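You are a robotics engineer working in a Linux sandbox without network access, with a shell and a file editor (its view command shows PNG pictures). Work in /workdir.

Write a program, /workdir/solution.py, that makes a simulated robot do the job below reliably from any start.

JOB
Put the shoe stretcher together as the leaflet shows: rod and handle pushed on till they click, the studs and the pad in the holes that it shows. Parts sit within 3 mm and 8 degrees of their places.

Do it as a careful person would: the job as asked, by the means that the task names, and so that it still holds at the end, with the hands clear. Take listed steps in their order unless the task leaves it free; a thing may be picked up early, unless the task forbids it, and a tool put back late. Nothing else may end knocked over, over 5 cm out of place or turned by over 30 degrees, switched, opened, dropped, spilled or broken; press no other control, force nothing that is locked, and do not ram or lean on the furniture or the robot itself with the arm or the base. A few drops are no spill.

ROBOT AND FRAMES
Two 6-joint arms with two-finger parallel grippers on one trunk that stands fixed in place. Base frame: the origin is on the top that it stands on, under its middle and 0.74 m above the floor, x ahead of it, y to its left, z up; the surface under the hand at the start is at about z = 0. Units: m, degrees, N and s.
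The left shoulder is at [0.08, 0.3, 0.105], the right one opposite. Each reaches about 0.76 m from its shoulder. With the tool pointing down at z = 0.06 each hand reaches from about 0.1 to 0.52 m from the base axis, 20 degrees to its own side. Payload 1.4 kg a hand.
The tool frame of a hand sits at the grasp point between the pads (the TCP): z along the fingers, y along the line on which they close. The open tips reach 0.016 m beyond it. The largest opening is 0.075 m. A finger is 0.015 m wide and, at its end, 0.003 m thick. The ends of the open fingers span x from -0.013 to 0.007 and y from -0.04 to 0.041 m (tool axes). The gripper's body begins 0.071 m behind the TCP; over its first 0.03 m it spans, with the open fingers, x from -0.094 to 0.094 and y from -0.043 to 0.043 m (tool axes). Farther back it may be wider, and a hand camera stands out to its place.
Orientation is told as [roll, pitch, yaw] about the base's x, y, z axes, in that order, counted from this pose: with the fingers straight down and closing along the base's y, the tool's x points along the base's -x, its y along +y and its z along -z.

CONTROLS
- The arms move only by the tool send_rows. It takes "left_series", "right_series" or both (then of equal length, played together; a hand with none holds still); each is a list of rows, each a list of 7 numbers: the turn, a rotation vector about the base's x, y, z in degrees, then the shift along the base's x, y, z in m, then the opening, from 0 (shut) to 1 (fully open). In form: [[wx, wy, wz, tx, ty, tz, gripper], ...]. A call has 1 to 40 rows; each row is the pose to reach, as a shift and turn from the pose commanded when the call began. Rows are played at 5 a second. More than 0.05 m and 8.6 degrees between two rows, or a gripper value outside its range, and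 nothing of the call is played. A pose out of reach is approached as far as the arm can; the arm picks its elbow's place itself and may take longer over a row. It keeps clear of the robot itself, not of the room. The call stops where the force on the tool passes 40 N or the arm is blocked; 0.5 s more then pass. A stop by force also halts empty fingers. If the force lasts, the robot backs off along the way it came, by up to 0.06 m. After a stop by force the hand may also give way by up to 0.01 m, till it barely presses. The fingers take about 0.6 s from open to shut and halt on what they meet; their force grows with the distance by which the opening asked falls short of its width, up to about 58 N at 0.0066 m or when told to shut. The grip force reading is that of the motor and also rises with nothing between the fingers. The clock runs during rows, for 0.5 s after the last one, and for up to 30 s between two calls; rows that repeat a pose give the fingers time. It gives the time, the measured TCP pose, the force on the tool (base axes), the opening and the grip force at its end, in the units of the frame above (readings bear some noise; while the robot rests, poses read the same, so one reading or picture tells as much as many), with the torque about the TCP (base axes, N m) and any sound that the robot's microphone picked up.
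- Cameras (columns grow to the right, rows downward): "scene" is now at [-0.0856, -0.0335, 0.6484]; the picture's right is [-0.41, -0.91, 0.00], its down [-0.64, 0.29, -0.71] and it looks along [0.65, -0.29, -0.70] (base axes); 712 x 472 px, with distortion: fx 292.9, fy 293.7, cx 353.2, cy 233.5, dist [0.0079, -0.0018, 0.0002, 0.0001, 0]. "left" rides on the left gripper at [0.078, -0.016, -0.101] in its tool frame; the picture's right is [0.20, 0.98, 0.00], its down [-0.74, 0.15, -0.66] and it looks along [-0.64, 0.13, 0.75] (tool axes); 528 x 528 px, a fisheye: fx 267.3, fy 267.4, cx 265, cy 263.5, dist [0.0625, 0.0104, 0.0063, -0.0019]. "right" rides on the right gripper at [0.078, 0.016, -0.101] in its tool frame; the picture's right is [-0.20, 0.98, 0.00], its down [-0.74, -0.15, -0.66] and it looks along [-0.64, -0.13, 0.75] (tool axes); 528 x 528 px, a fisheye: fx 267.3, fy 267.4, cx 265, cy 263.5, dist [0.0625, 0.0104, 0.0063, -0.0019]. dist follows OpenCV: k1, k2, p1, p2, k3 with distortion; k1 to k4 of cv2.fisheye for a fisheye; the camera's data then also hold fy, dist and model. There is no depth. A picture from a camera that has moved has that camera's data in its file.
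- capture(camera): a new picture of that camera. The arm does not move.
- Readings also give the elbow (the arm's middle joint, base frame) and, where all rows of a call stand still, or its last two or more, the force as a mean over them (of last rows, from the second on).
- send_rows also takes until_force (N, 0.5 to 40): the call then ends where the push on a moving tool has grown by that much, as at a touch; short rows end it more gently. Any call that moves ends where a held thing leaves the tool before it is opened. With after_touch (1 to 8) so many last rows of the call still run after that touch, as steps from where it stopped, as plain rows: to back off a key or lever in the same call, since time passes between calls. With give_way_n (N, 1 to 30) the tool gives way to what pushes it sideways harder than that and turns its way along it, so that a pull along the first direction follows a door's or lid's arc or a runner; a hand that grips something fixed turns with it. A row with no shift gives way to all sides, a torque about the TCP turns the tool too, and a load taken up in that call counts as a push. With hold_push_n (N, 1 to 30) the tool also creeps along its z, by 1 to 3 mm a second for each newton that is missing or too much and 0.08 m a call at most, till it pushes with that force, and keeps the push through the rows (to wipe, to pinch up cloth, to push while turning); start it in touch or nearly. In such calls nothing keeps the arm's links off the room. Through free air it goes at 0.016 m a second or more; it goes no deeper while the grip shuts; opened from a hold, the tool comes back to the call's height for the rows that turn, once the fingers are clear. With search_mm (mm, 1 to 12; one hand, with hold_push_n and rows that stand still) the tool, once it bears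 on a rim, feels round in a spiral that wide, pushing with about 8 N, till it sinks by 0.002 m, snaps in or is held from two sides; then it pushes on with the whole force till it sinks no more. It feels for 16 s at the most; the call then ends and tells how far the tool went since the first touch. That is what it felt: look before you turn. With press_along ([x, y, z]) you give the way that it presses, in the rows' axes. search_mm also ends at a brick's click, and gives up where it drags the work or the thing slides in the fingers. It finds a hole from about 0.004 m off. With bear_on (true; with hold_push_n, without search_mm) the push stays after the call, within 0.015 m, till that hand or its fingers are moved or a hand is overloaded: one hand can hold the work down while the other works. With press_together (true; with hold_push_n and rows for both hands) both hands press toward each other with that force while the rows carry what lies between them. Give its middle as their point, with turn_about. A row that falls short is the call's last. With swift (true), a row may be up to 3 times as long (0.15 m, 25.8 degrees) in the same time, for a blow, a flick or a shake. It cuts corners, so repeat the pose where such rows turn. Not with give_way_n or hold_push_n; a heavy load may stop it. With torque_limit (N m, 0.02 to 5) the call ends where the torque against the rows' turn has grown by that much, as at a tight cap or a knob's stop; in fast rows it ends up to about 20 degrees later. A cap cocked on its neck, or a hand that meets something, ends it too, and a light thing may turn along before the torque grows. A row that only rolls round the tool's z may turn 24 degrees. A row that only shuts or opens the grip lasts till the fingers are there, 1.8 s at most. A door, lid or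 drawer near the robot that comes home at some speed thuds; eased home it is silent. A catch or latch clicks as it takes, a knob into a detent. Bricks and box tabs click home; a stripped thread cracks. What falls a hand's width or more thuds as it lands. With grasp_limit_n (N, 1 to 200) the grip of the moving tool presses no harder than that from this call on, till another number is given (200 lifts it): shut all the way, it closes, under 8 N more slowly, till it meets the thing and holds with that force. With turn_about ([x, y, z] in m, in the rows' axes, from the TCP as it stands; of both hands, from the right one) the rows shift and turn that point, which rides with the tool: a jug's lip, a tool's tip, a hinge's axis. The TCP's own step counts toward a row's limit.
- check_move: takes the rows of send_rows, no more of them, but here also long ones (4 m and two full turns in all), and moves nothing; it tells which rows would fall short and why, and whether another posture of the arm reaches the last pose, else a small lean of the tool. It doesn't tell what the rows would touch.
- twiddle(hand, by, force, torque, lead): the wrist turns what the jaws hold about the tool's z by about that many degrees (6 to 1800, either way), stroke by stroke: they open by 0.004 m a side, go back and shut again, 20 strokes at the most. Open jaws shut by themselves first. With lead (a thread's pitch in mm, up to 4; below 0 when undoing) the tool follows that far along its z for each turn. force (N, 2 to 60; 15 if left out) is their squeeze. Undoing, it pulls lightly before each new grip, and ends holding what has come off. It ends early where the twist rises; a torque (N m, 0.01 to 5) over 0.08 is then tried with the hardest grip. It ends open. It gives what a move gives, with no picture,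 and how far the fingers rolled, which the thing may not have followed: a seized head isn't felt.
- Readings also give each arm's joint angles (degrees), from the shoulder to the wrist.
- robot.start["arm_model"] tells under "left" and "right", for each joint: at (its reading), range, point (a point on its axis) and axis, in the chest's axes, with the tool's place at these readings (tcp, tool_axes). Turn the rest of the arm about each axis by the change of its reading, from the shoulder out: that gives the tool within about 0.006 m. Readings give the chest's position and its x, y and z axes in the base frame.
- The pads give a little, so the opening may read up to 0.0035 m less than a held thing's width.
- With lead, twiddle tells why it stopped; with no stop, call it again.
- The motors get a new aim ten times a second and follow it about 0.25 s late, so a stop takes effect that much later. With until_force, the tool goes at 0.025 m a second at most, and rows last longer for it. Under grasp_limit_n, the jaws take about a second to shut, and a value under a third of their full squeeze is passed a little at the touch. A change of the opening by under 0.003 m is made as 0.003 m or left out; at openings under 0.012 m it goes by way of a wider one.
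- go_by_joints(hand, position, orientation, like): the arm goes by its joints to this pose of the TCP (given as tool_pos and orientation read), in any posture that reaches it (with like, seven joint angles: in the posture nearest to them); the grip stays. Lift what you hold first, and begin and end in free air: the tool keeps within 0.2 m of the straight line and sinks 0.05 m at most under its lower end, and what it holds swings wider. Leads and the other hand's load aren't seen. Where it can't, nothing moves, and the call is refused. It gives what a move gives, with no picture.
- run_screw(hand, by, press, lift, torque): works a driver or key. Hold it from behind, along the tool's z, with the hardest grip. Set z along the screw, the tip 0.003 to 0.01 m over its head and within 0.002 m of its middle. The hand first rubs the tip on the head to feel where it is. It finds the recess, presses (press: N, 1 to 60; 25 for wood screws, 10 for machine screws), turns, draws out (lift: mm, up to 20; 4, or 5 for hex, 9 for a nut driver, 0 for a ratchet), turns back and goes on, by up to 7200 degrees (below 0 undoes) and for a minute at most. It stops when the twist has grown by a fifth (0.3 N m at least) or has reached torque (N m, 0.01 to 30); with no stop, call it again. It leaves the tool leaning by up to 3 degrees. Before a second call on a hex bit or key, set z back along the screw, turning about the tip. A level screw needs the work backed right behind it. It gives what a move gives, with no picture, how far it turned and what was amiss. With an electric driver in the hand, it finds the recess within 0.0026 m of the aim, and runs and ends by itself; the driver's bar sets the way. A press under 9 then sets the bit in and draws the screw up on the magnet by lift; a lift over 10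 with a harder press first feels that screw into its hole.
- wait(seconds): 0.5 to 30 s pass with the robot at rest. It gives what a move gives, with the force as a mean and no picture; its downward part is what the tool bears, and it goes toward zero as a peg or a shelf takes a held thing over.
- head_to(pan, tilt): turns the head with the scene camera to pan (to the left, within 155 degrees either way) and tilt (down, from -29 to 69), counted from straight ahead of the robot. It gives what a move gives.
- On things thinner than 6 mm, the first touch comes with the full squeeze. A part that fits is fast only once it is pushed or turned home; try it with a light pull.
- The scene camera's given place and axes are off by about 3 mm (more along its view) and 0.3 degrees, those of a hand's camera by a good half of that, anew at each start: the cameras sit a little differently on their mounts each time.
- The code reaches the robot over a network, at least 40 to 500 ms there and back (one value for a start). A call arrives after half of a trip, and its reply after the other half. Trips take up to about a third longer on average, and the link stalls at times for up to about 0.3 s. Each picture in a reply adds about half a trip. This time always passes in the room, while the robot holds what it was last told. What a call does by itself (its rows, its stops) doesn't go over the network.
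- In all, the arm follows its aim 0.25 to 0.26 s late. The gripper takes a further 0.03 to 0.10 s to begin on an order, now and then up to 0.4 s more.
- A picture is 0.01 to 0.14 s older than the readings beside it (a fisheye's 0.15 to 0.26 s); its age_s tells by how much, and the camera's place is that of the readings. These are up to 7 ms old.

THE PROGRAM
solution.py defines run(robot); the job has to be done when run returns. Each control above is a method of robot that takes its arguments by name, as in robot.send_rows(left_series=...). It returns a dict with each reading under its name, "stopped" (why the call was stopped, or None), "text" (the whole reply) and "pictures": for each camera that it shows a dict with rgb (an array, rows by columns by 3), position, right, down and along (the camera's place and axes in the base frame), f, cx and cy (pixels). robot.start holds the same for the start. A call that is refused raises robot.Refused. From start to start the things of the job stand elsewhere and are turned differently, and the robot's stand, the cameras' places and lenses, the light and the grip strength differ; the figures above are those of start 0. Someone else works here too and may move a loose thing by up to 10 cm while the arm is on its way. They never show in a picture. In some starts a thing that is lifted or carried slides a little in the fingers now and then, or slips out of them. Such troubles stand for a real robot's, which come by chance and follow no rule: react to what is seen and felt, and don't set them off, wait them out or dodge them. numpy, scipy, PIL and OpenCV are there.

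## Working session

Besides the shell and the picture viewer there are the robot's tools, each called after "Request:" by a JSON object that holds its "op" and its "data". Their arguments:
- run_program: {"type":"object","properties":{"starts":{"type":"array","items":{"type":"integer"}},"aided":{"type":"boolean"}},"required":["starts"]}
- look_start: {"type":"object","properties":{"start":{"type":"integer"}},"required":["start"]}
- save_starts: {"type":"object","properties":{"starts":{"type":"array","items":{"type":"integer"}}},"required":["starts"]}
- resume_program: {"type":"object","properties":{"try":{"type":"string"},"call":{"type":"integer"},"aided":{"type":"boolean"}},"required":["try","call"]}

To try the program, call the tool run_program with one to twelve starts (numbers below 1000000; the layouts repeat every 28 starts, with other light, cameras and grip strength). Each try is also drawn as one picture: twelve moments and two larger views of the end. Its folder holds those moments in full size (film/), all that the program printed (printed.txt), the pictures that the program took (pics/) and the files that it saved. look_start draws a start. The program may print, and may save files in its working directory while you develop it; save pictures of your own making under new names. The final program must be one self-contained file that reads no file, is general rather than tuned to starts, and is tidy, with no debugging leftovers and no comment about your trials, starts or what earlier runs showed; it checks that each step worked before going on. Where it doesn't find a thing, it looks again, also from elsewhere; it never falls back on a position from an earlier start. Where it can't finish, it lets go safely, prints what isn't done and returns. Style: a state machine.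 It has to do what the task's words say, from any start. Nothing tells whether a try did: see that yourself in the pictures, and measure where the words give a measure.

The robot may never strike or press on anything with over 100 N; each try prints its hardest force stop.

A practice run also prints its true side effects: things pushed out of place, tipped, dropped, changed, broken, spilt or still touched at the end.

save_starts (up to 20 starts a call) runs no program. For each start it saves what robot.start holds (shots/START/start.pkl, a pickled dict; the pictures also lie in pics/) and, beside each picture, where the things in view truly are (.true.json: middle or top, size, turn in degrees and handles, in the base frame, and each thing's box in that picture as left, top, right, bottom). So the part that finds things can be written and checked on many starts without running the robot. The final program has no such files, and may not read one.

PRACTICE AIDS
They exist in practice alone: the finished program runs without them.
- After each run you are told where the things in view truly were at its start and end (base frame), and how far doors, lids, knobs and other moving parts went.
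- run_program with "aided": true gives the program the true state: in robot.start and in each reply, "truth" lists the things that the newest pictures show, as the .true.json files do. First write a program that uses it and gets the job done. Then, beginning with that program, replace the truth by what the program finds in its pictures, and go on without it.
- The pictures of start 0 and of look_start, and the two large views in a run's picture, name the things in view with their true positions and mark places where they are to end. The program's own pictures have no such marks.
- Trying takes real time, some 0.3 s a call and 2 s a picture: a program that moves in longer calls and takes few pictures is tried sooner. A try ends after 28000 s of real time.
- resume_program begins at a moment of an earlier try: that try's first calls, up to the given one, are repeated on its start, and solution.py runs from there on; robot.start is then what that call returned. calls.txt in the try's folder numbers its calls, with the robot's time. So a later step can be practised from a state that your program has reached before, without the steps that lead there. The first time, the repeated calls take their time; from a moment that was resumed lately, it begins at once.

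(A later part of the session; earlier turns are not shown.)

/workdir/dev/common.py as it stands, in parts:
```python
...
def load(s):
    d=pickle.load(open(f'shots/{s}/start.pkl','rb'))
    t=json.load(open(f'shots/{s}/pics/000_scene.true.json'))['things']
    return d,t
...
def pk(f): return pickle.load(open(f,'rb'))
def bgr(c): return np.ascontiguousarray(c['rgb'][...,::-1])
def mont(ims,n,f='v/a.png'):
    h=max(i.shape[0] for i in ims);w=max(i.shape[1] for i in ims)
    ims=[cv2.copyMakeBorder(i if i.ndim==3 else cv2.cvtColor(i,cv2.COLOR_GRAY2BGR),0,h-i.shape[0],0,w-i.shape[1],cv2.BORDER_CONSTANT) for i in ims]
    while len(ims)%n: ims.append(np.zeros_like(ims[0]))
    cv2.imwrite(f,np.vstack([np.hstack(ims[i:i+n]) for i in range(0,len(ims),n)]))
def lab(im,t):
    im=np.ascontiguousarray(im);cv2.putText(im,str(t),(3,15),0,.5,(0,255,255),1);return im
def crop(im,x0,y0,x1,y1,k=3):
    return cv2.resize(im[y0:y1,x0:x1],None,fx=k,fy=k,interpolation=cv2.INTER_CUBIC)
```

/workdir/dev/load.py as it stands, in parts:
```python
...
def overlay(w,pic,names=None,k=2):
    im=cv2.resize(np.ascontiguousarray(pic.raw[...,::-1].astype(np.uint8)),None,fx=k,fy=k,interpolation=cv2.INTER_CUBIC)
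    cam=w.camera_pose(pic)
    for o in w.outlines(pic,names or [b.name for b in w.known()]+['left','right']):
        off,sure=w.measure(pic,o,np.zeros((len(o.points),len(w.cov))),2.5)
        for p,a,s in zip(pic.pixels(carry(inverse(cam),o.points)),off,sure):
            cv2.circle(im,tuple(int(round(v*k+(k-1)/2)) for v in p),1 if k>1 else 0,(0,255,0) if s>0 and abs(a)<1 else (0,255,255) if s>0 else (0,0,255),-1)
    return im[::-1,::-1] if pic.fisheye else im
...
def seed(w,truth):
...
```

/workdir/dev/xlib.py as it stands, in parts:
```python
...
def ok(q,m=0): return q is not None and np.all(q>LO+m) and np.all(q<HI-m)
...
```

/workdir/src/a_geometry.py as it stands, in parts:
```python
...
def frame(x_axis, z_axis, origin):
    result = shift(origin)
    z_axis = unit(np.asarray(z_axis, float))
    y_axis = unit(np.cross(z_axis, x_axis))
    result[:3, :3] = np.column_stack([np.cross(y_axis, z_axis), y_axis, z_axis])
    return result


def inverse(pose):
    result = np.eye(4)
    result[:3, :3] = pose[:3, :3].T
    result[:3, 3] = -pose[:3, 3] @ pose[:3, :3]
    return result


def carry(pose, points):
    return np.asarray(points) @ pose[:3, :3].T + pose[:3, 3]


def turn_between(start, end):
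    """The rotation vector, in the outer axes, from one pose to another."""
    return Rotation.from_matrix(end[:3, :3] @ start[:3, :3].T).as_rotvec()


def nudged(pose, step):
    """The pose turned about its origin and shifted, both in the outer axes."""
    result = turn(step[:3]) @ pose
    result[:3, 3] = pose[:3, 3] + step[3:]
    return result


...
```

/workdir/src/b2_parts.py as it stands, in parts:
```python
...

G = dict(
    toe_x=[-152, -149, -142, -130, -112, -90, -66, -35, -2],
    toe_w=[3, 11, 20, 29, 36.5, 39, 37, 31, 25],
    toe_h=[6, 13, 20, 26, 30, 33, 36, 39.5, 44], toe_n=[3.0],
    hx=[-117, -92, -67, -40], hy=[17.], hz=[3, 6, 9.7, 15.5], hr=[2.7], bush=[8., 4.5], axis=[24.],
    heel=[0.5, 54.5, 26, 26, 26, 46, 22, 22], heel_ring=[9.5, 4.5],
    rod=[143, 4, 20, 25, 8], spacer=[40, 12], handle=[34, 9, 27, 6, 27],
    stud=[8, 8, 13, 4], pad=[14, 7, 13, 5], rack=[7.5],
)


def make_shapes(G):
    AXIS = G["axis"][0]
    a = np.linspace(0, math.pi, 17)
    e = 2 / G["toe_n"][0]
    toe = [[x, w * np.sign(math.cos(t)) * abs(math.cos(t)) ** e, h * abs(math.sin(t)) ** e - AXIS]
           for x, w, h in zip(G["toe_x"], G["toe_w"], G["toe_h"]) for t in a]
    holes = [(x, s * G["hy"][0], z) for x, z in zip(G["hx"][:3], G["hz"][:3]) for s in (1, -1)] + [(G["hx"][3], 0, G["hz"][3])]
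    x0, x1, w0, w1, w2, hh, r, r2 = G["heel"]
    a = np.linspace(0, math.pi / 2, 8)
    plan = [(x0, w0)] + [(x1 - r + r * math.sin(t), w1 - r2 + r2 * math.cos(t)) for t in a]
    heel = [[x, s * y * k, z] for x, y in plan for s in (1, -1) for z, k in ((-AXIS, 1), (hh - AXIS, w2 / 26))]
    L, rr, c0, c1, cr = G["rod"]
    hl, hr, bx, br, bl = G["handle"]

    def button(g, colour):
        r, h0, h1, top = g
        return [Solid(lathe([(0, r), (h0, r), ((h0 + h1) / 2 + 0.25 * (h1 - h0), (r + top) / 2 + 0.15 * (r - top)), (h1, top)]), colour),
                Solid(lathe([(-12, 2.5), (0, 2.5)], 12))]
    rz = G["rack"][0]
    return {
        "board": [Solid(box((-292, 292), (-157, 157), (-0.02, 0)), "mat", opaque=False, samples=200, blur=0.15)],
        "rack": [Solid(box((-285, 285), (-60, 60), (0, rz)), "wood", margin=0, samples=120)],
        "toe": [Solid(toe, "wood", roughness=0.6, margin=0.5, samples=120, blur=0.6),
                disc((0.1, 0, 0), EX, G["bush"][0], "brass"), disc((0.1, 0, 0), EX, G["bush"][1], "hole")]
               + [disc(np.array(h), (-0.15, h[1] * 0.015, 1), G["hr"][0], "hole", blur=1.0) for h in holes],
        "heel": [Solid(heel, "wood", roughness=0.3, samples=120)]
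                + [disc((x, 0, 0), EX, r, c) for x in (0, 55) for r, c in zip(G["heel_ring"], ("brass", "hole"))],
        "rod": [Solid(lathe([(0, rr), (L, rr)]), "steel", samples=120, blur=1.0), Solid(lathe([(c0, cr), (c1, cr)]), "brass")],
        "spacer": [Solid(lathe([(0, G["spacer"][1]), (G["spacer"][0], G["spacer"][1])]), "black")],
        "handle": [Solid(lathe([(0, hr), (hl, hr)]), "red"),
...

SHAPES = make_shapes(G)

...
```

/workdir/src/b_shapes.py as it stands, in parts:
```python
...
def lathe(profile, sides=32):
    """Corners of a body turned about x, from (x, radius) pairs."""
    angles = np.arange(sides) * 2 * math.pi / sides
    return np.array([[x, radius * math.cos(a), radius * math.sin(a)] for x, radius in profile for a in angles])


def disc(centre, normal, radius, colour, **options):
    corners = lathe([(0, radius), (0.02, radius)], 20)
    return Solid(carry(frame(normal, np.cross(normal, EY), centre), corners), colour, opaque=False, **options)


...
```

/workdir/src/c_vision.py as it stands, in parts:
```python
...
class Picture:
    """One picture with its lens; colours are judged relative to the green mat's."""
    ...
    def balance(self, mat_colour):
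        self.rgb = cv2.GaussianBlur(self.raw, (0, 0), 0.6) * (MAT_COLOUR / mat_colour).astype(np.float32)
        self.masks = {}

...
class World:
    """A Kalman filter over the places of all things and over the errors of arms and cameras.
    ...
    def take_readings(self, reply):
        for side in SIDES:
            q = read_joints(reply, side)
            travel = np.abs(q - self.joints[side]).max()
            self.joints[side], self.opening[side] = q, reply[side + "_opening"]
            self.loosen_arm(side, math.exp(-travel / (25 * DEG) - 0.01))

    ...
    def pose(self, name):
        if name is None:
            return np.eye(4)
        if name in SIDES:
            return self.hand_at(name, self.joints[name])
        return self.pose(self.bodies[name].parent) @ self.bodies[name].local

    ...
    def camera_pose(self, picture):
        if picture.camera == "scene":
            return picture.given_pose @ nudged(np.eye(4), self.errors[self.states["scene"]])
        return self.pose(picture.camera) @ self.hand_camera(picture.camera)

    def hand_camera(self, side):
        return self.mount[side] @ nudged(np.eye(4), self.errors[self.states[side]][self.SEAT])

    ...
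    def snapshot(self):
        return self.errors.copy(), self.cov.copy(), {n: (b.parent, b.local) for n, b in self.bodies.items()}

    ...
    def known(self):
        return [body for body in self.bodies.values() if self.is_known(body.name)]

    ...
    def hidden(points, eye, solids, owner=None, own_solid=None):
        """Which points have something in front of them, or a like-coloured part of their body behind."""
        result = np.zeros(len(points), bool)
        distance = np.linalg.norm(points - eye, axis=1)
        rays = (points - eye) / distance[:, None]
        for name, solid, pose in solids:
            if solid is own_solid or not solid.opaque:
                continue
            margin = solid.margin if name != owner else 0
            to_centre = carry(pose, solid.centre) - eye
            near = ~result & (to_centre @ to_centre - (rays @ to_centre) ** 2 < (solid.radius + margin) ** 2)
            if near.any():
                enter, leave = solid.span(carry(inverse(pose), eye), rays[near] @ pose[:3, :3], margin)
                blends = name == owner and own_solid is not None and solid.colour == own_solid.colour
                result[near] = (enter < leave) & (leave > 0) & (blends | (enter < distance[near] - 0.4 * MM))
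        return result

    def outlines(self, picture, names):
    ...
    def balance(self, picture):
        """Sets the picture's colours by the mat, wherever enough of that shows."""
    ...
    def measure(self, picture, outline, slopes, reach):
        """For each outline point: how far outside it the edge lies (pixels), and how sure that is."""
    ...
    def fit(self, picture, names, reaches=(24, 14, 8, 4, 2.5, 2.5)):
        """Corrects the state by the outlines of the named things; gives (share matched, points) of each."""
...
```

View /workdir/v/a.png

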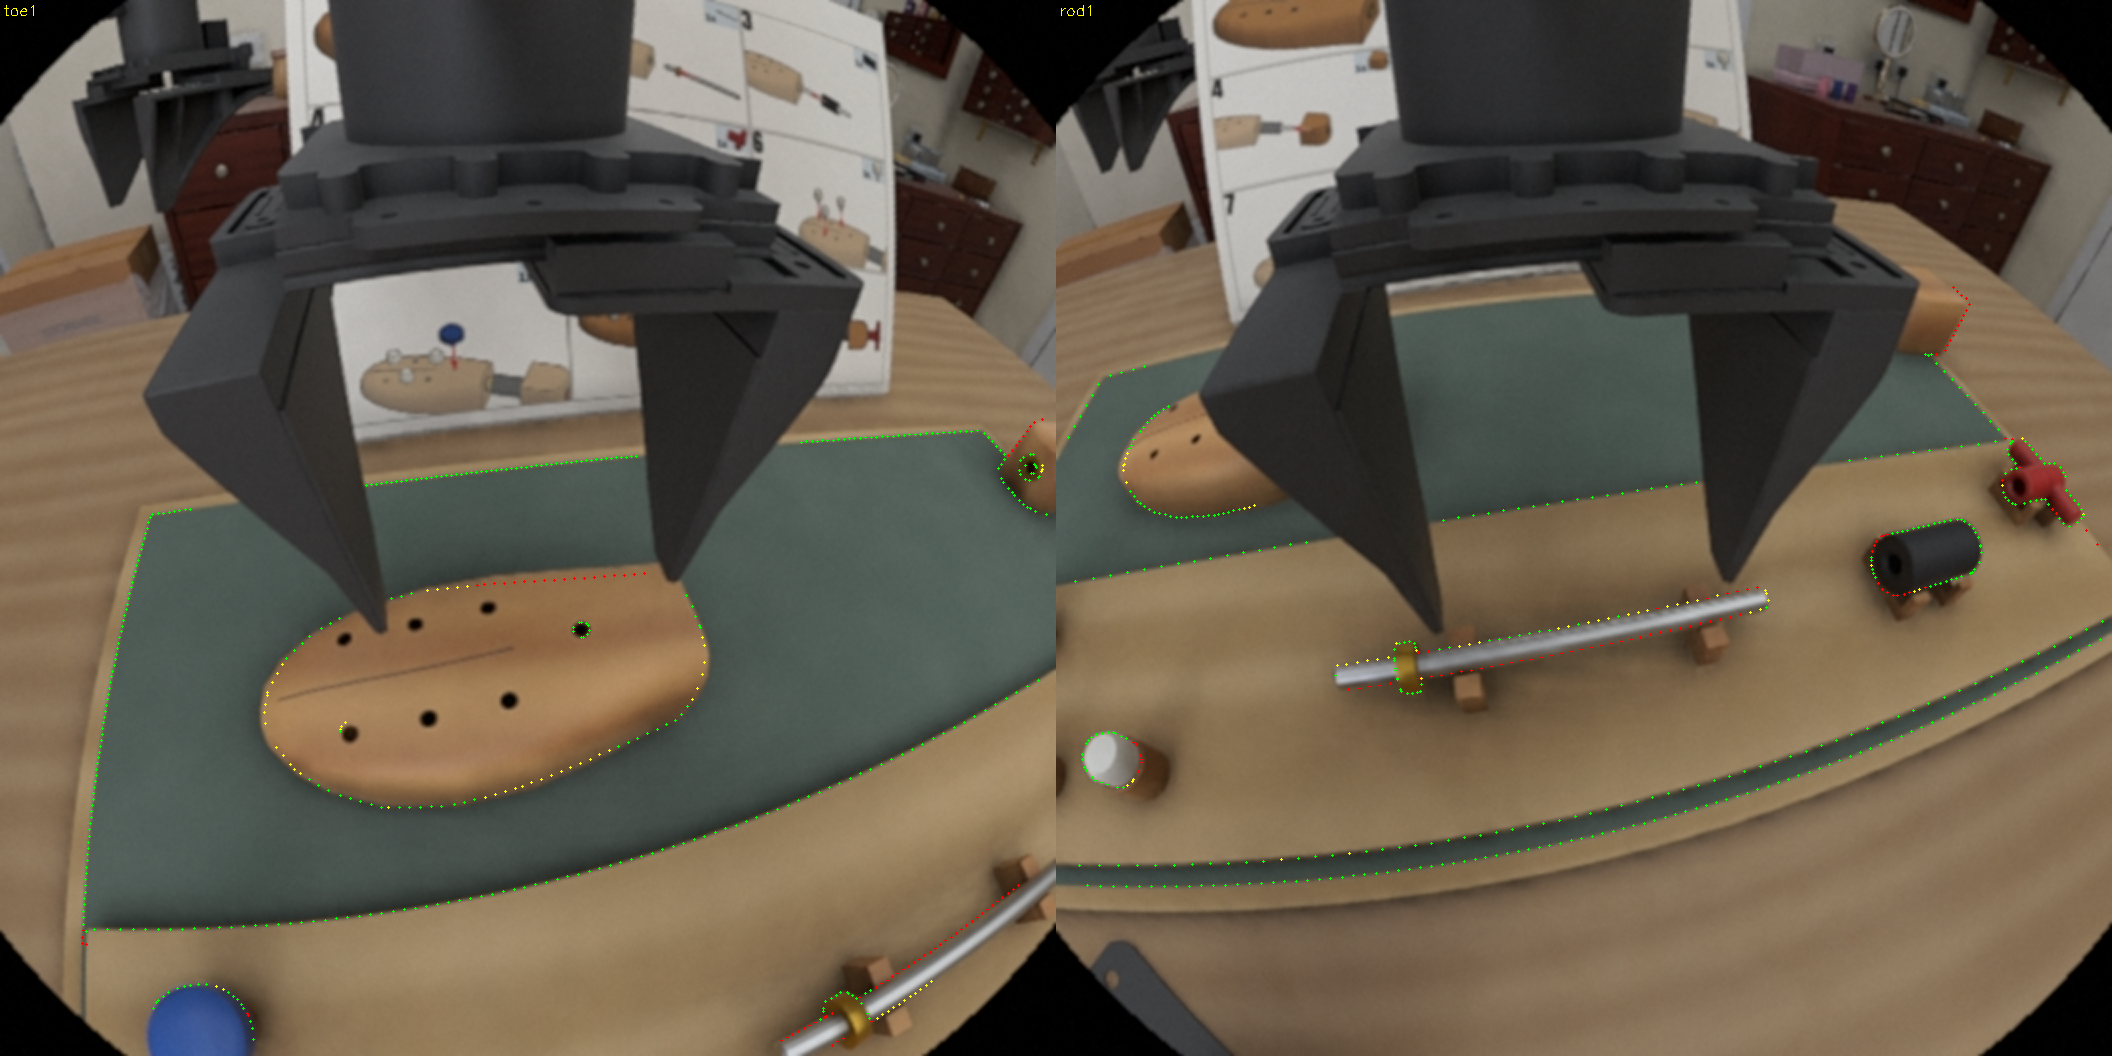

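```bash
cd /workdir; cat > dev/t12.py <<'E'
exec(open('dev/load.py').read())
ims=[]
for n in 'toe3 toe4 toe5 stud2 rod2 sp2 ha1 ha2 he0 he1 he2 he3'.split():
    p=pk('runs/004_start2/'+n+'.pkl');ims.append(lab(bgr(p)[::-1,::-1][130:].copy(),n))
mont(ims,4)
E
python dev/t12.py
```

```text
(no output)
```

View /workdir/v/a.png

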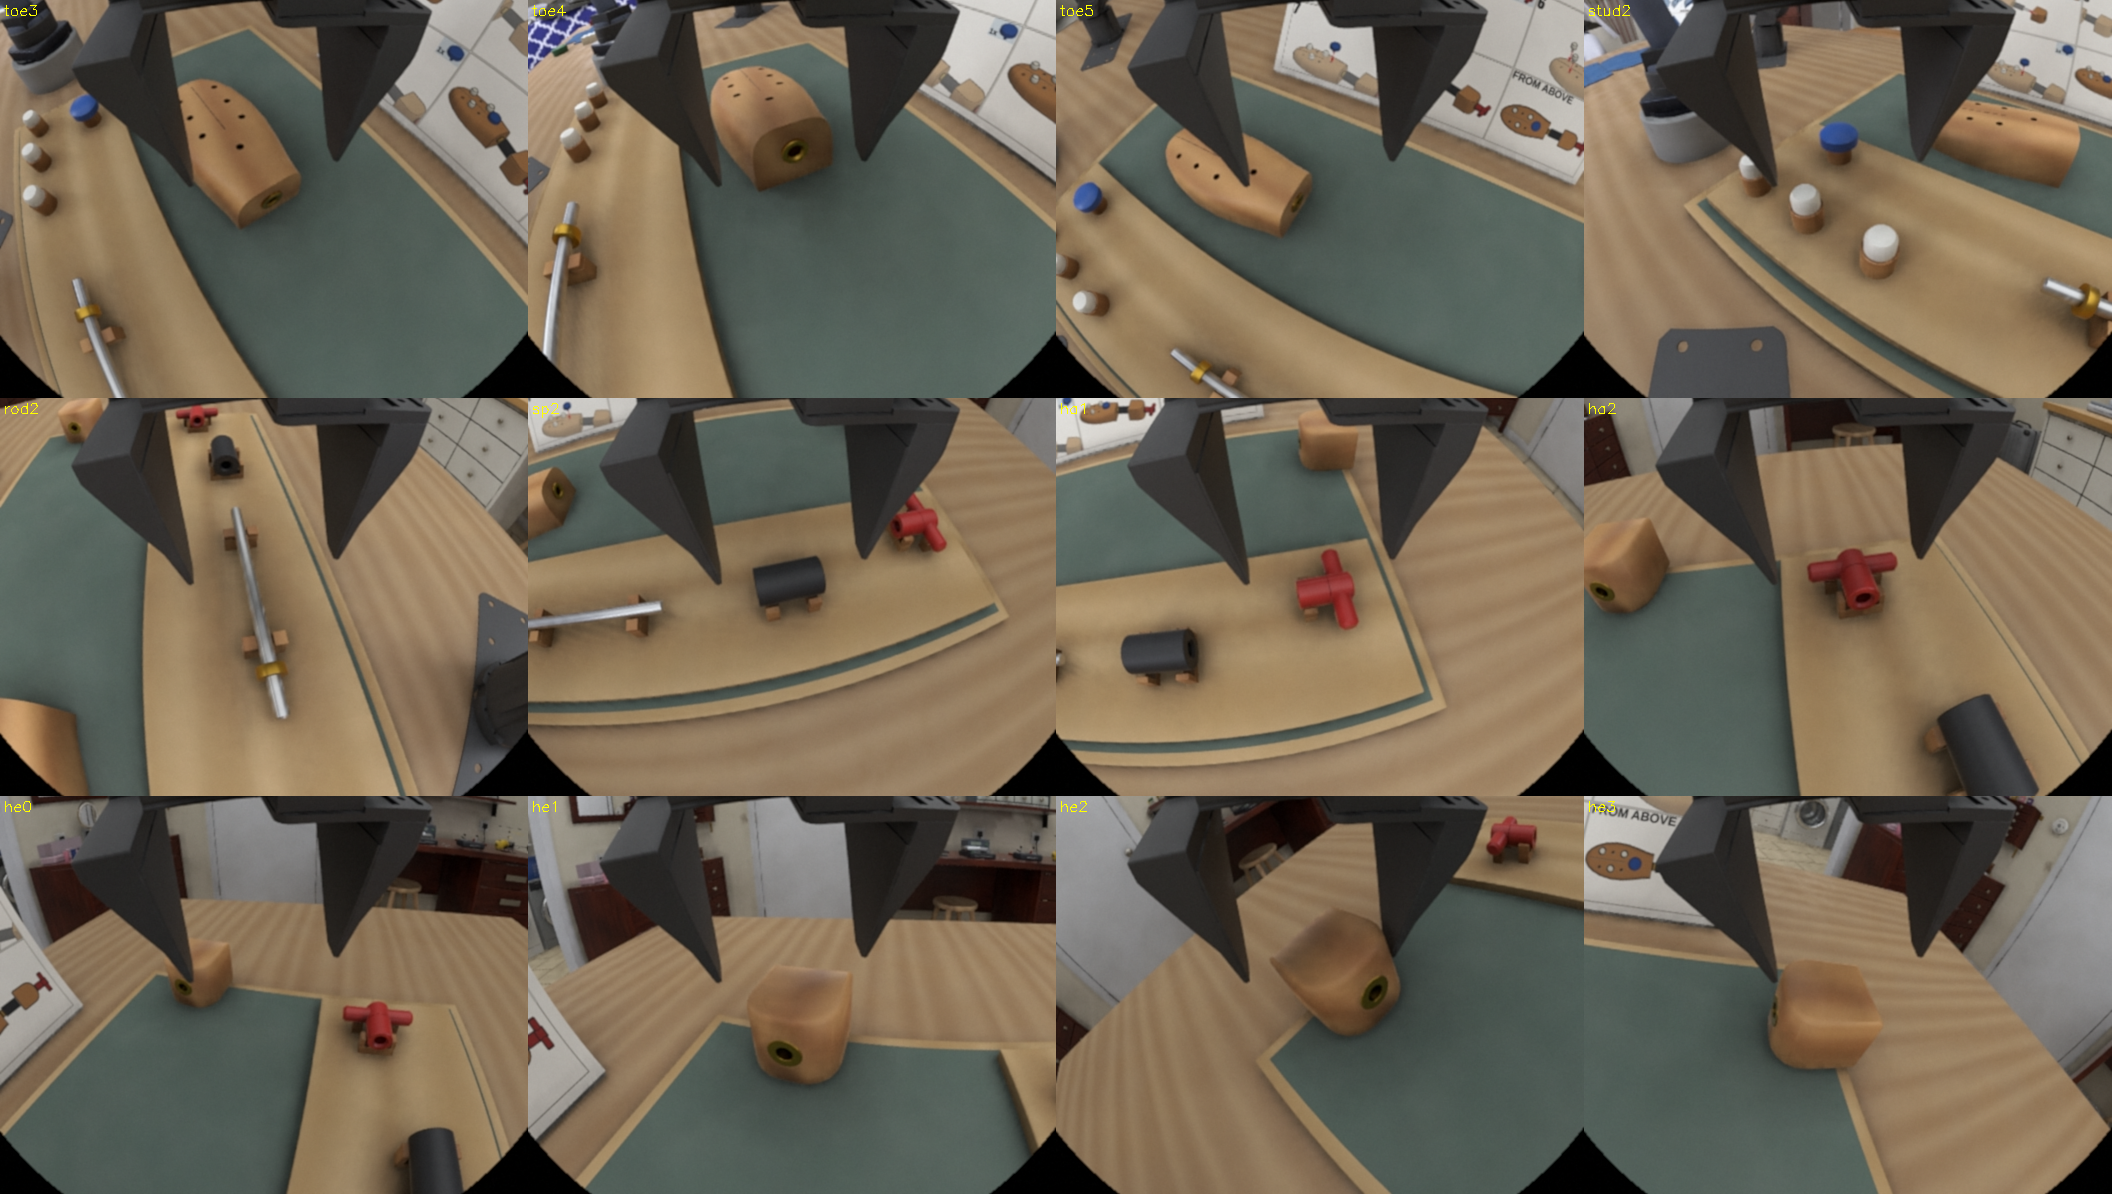

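```bash
cd /workdir; python - <<'E'
import re
s=open('src/c_vision.py').read()
s=s.replace("margin = solid.margin if name != owner else 0","margin = solid.margin if name != owner else -2 * solid.roughness * (not own_solid.opaque)")
open('src/c_vision.py','w').write(s)
s=open('src/b2_parts.py').read()
a=s.index('G = dict(');b=s.index('SHAPES = make_shapes(G)')
s=s[:a]+'''G = dict(
    toe_x=[-152, -149, -142, -130, -112, -90, -66, -35, -1],
    toe_w=[3, 11, 20, 29, 36.5, 39, 37, 31, 25],
    toe_h=[6, 13, 19, 24, 28, 32, 36, 40.5, 44], toe_n=[2.6, 3.0],
    hx=[-117, -92, -67, -40], hy=[17.], hz=[3, 6, 9.7, 15.5], hr=[2.7], bush=[8., 4.5], axis=[24.],
    heel_x=[0.5, 20, 34, 44, 51, 54.5], heel_w=[26, 26, 25, 21, 15, 7], heel_z=[46, 46, 38, 3, 0], heel_ring=[9.5, 4.5, 0, 55],
    rod=[143, 3.5, 20, 25, 8], spacer=[40, 12], handle=[34, 9, 27, 6, 27],
    stud=[8, 6, 7, 10.5, 4, 13], pad=[14, 7, 12, 11, 5, 13], rack=[7.5, 285, 60], mat=[292, 157],
)
import os, json
if os.path.exists("/workdir/dev/G.json"):
    G.update(json.load(open("/workdir/dev/G.json")))


def make_shapes(G):
    AXIS = G["axis"][0]
    a = np.linspace(0, math.pi, 17)
    toe = [[x, w * np.sign(math.cos(t)) * abs(math.cos(t)) ** e, h * abs(math.sin(t)) ** e - AXIS]
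           for x, w, h in zip(G["toe_x"], G["toe_w"], G["toe_h"]) for t in a
           for e in [2 / np.interp(x, [-152, 0], G["toe_n"])]]
    holes = [(x, s * G["hy"][0], z) for x, z in zip(G["hx"][:3], G["hz"][:3]) for s in (1, -1)] + [(G["hx"][3], 0, G["hz"][3])]
    h0, h1, hs, top, foot = G["heel_z"]
    heel = [[x - inset * (x / 55) ** 2, s * (y - inset), z - AXIS] for x, y in zip(G["heel_x"], G["heel_w"]) for s in (1, -1)
            for z, inset in ((0, foot), (8, 0), (hs, 0), (h0 + (h1 - h0) * x / 55, top))]
    L, rr, c0, c1, cr = G["rod"]
    hl, hr, bx, br, bl = G["handle"]

    def button(g, colour):
        r0, h0, r1, h1, r2, h2 = g
        return [Solid(lathe([(0, r0), (h0, r0), (h1, r1), (h2, r2)]), colour), Solid(lathe([(-12, 2.5), (0, 2.5)], 12))]
    rz, ru, rv = G["rack"]
    mu, mv = G["mat"]
    return {
        "board": [Solid(box((-mu, mu), (-mv, mv), (-0.02, 0)), "mat", opaque=False, samples=200, blur=0.15)],
        "rack": [Solid(box((-ru, ru), (-rv, rv), (0, rz)), "wood", margin=0, samples=120)],
        "toe": [Solid(toe, "wood", roughness=0.5, margin=0.5, samples=120, blur=0.6),
                disc((0.1, 0, 0), EX, G["bush"][0], "brass"), disc((0.1, 0, 0), EX, G["bush"][1], "hole")]
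               + [disc(np.array(h), (-0.15, h[1] * 0.015, 1), G["hr"][0], "hole", blur=1.0) for h in holes],
        "heel": [Solid(heel, "wood", roughness=0.3, samples=120)]
                + [disc((x, 0, 0), EX, r, c) for x in G["heel_ring"][2:] for r, c in zip(G["heel_ring"], ("brass", "hole"))],
        "rod": [Solid(lathe([(0, rr), (L, rr)]), "steel", samples=120, blur=1.0), Solid(lathe([(c0, cr), (c1, cr)]), "brass")],
        "spacer": [Solid(lathe([(0, G["spacer"][1]), (G["spacer"][0], G["spacer"][1])]), "black")],
        "handle": [Solid(lathe([(0, hr), (hl, hr)]), "red"),
                   Solid(carry(frame(EY, EZ, (bx, 0, 0)), lathe([(-bl, br - 1), (1 - bl, br), (bl - 1, br), (bl, br - 1)], 20)), "red")],
        "stud1": button(G["stud"], "white"), "stud2": button(G["stud"], "white"), "stud3": button(G["stud"], "white"),
        "pad": button(G["pad"], "blue"),
    }


'''+s[b:]
open('src/b2_parts.py','w').write(s)
E
cat > dev/ba.py <<'E'
# bundle adjustment of shape parameters
exec(open('dev/load.py').read())
import copy
RealSolid=Solid
class Light:
    def __init__(s,corners,*a,**k): s.corners=np.asarray(corners,float)*MM
def light(G):
    global Solid
    Solid=Light
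    try: return make_shapes(G)
    finally: Solid=RealSolid
d,t=load_start(2);w=World(d);seed(w,t)
names='mid toe1 toe3 toe4 toe5 pad1 stud1 stud2 rod1 rod2 sp1 sp2 ha1 ha2 he0 leaf1 leaf2 leaf4 he1 he2 he3'.split()
V=[]
for n in names:
    p=pk('runs/004_start2/'+n+'.pkl');w.take_readings(p['read']);pic=Picture('right',p);w.balance(pic)
    if n=='mid':s=w.snapshot();w.fit(pic,['board','rack'],(40,30,20,10,5));w.cov=s[1]*1
    w.fit(pic,[b.name for b in w.known()]);V.append(dict(n=n,pic=pic,read=p['read'],cam=w.camera_pose(pic),cam0=w.camera_pose(pic)))
B={b.name:w.pose(b.name) for b in w.known()};BN=list(B)
for n in BN: w.bodies[n].parent=None
keys=[(k,i) for k in G for i in range(len(G[k])) if not(k=='toe_x' and 0<i<8) and not (k=='heel_x' and 0<i<5)]
G0=copy.deepcopy(G);B0=dict(B)
def setup(v):
    w.take_readings(v['read']);w.errors[w.states['right']][w.SEAT]=0
    w.mount['right']=MOUNT
    e=w.errors[w.states['right']];e[w.SLACK]=0
    want=v['cam']@inverse(MOUNT);D=inverse(w.pose('right'))@want;e[w.SLACK]=np.r_[turn_between(np.eye(4),D),D[:3,3]]
MOUNT=w.hand_camera('right')
for it,reach in enumerate([6,5,4,3,3,2.5,2.5,2.5]):
    S=make_shapes(G)
    for n in BN: w.bodies[n].solids=S[n];w.bodies[n].local=B[n]
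    N=6*len(V)+6*len(BN)+len(keys);H=np.zeros((N,N));g=np.zeros(N)
    L0=light(G);Ls=[]
    for k,i in keys:
        G2=copy.deepcopy(G);G2[k][i]+=.01;Ls.append(light(G2))
    stats={}
    for vi,v in enumerate(V):
        setup(v);pic=v['pic'];cam=v['cam'];eye=cam[:3,3]
        for o in w.outlines(pic,BN):
            off,sure=w.measure(pic,o,np.ones((len(o.points),len(w.cov)))*100,reach)
            sc=pic.focal[0]/np.linalg.norm(o.points-eye,axis=1);J=np.zeros((len(off),N))
            J[:,6*vi:6*vi+6]=-sc[:,None]*np.hstack([np.cross(o.points-eye,o.normals),o.normals])
            bi=6*len(V)+6*BN.index(o.body);P=B[o.body]
            J[:,bi:bi+6]=sc[:,None]*np.hstack([np.cross(o.points-P[:3,3],o.normals),o.normals])
            si=S[o.body].index(o.solid);nl=o.normals@P[:3,:3];C=L0[o.body][si].corners
            # the two corners of the outline edge
            h=nl@C.T;pl=carry(inverse(P),o.points);near=h>h.max(1,keepdims=True)-2e-6
            wt=near/(np.linalg.norm(pl[:,None]-C,axis=2)+1e-7);wt/=wt.sum(1,keepdims=True)
            for j,L in enumerate(Ls):
                dC=(L[o.body][si].corners-C)/.01
                if np.abs(dC).max()>0: J[:,N-len(keys)+j]=sc*((nl@dC.T)*wt).sum(1)
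            noise=np.hypot(.5,o.solid.roughness*sc*.6);W=sure/noise**2/(1+(off/(reach/3))**2)
            H+=J.T@(W[:,None]*J);g+=J.T@(W*off)
            stats.setdefault((o.body,si),[]).append(np.c_[off,sure])
    for vi,v in enumerate(V):
        sp=np.array([.4*DEG]*3+[1.5*MM]*3);i=np.arange(6*vi,6*vi+6);H[i,i]+=1/sp**2;g[i]-=np.r_[turn_between(v['cam0'],v['cam']),v['cam'][:3,3]-v['cam0'][:3,3]]/sp**2
    for b,n in enumerate(BN):
        sp=np.array([.3*DEG,.3*DEG,3*DEG,3*MM,3*MM,1*MM]);i=np.arange(6)+6*len(V)+6*b
        if n in('board','rack','toe','heel'):sp[[0,1]]=.01*DEG;sp[5]=.01*MM
        if n in('rod','spacer','handle'):sp[[0,1]]=.1*DEG
        H[i,i]+=1/sp**2;g[i]-=np.r_[turn_between(B0[n],B[n]),B[n][:3,3]-B0[n][:3,3]]/sp**2
    for j,(k,i) in enumerate(keys):
        sp=.3 if k=='toe_n' else .01 if k=='axis' else 2.;m=N-len(keys)+j;H[m,m]+=1/sp**2;g[m]-=(G[k][i]-G0[k][i])/sp**2
    x=np.linalg.solve(H,g)
    for vi,v in enumerate(V):v['cam']=nudged(v['cam'],x[6*vi:6*vi+6])
    for b,n in enumerate(BN):B[n]=nudged(B[n],x[6*len(V)+6*b:][:6])
    for j,(k,i) in enumerate(keys):G[k][i]=round(G[k][i]+x[N-len(keys)+j],2)
for k,v in stats.items():
    v=np.vstack(v);ok=v[:,1]>0;print(k,len(v),'%.2f %.2f %.2f'%(ok.mean(),v[ok,0].mean() if ok.any() else 0,v[ok,0].std() if ok.any() else 0))
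for k in G:print(k,[float(v) for v in G[k]])
for n in BN:P=inverse(B['board'])@B[n];print(n,P[:3,3]*1e3,turn_between(np.eye(4),P)/DEG)
json.dump({k:[float(x) for x in v] for k,v in G.items()},open('dev/G_new.json','w'))
ims=[]
for v in V:
    if v['n'] in sys.argv[1:]:setup(v);ims.append(lab(overlay(w,v['pic'],k=2)[260:].copy(),v['n']))
mont(ims,2)
E
time python dev/ba.py toe1 toe4 he1 rod1
```

```text
('board', 0) 3017 0.89 -0.01 0.11
('rack', 0) 1505 0.80 -0.08 0.46
('toe', 0) 815 0.97 -0.02 0.29
('toe', 1) 106 0.75 0.13 0.97
('toe', 2) 47 0.62 0.28 0.89
('toe', 3) 33 0.76 0.12 0.45
('toe', 4) 40 0.90 -0.05 0.18
('toe', 5) 12 1.00 -0.00 0.95
('toe', 6) 24 1.00 -0.25 0.88
('heel', 0) 657 0.45 -0.03 0.46
('heel', 3) 196 0.90 -0.09 0.64
('heel', 4) 89 0.84 0.13 0.55
('rod', 0) 765 0.92 -0.15 0.87
('rod', 1) 223 0.84 -0.02 0.74
('spacer', 0) 324 0.88 0.08 0.56
('handle', 0) 253 0.98 -0.02 0.43
('handle', 1) 265 0.94 0.03 0.42
('stud3', 0) 212 0.90 -0.03 0.32
('pad', 0) 241 0.99 -0.03 0.29
('stud1', 0) 112 0.81 0.06 0.24
('stud2', 0) 157 0.87 -0.02 0.44
toe_x [-151.43, -149.0, -142.0, -130.0, -112.0, -90.0, -66.0, -35.0, -0.86]
toe_w [2.56, 11.41, 19.81, 27.94, 35.06, 38.78, 39.01, 32.11, 25.81]
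toe_h [8.42, 15.45, 20.79, 25.48, 28.77, 31.52, 34.92, 41.47, 44.48]
toe_n [3.42, 3.89]
hx [-116.27, -91.29, -67.0, -40.0]
hy [17.08]
hz [2.18, 5.45, 9.7, 15.5]
hr [2.35]
bush [8.88, 3.98]
axis [24.0]
heel_x [0.5, 20.0, 34.0, 44.0, 51.0, 53.47]
heel_w [26.11, 26.0, 26.99, 23.16, 16.92, 7.99]
heel_z [45.99, 45.97, 38.89, 3.08, 1.55]
heel_ring [8.98, 4.01, 0.0, 53.62]
rod [142.28, 2.2, 20.34, 25.87, 7.72]
spacer [39.8, 11.7]
handle [32.86, 8.91, 25.96, 5.73, 26.42]
stud [7.99, 6.22, 7.07, 9.08, 3.12, 10.54]
pad [13.71, 7.57, 10.88, 10.34, 5.0, 13.0]
rack [7.46, 285.95, 59.98]
mat [292.98, 157.23]
board [0. 0. 0.] [0. 0. 0.]
rack [ -0.03 -90.     0.16] [-0.06  0.03  0.02]
toe [-69.71  40.59  23.98] [0.11 0.07 0.11]
heel [306.52  91.1   23.93] [ -0.23  -0.01 177.94]
rod [-85.94 -99.38  24.18] [ 0.03 -0.19  0.08]
spacer [115.43 -99.15  25.99] [-0.07  0.5   0.03]
handle [223.   -75.09  25.25] [0.12 1.1  0.02]
stud1 [-261.44 -120.3    23.72] [ -0.06 -90.03  -0.29]
stud2 [-213.23 -120.23   23.66] [  0.48 -90.1    0.17]
stud3 [-164.95 -120.16   23.66] [ -1.24 -90.02  -1.42]
pad [-236.14  -59.98   23.46] [ -0.23 -90.26   0.18]
real	0m10.426s
user	0m19.193s
sys	0m0.365s
```

```bash
cd /workdir; cat > dev/t12.py <<'E'
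exec(open('dev/load.py').read())
ims=[]
for n,b in (('rod1',(130,270,380,370)),('rod2',(150,220,400,470)),('toe4',(0,300,140,528)),('stud2',(100,240,350,430)),('he1',(200,280,350,430)),('ha2',(200,260,350,370))):
    p=pk('runs/004_start2/'+n+'.pkl');ims.append(lab(crop(bgr(p)[::-1,::-1],*b,k=3),n))
mont(ims,3)
E
python dev/t12.py
```

```text
(no output)
```

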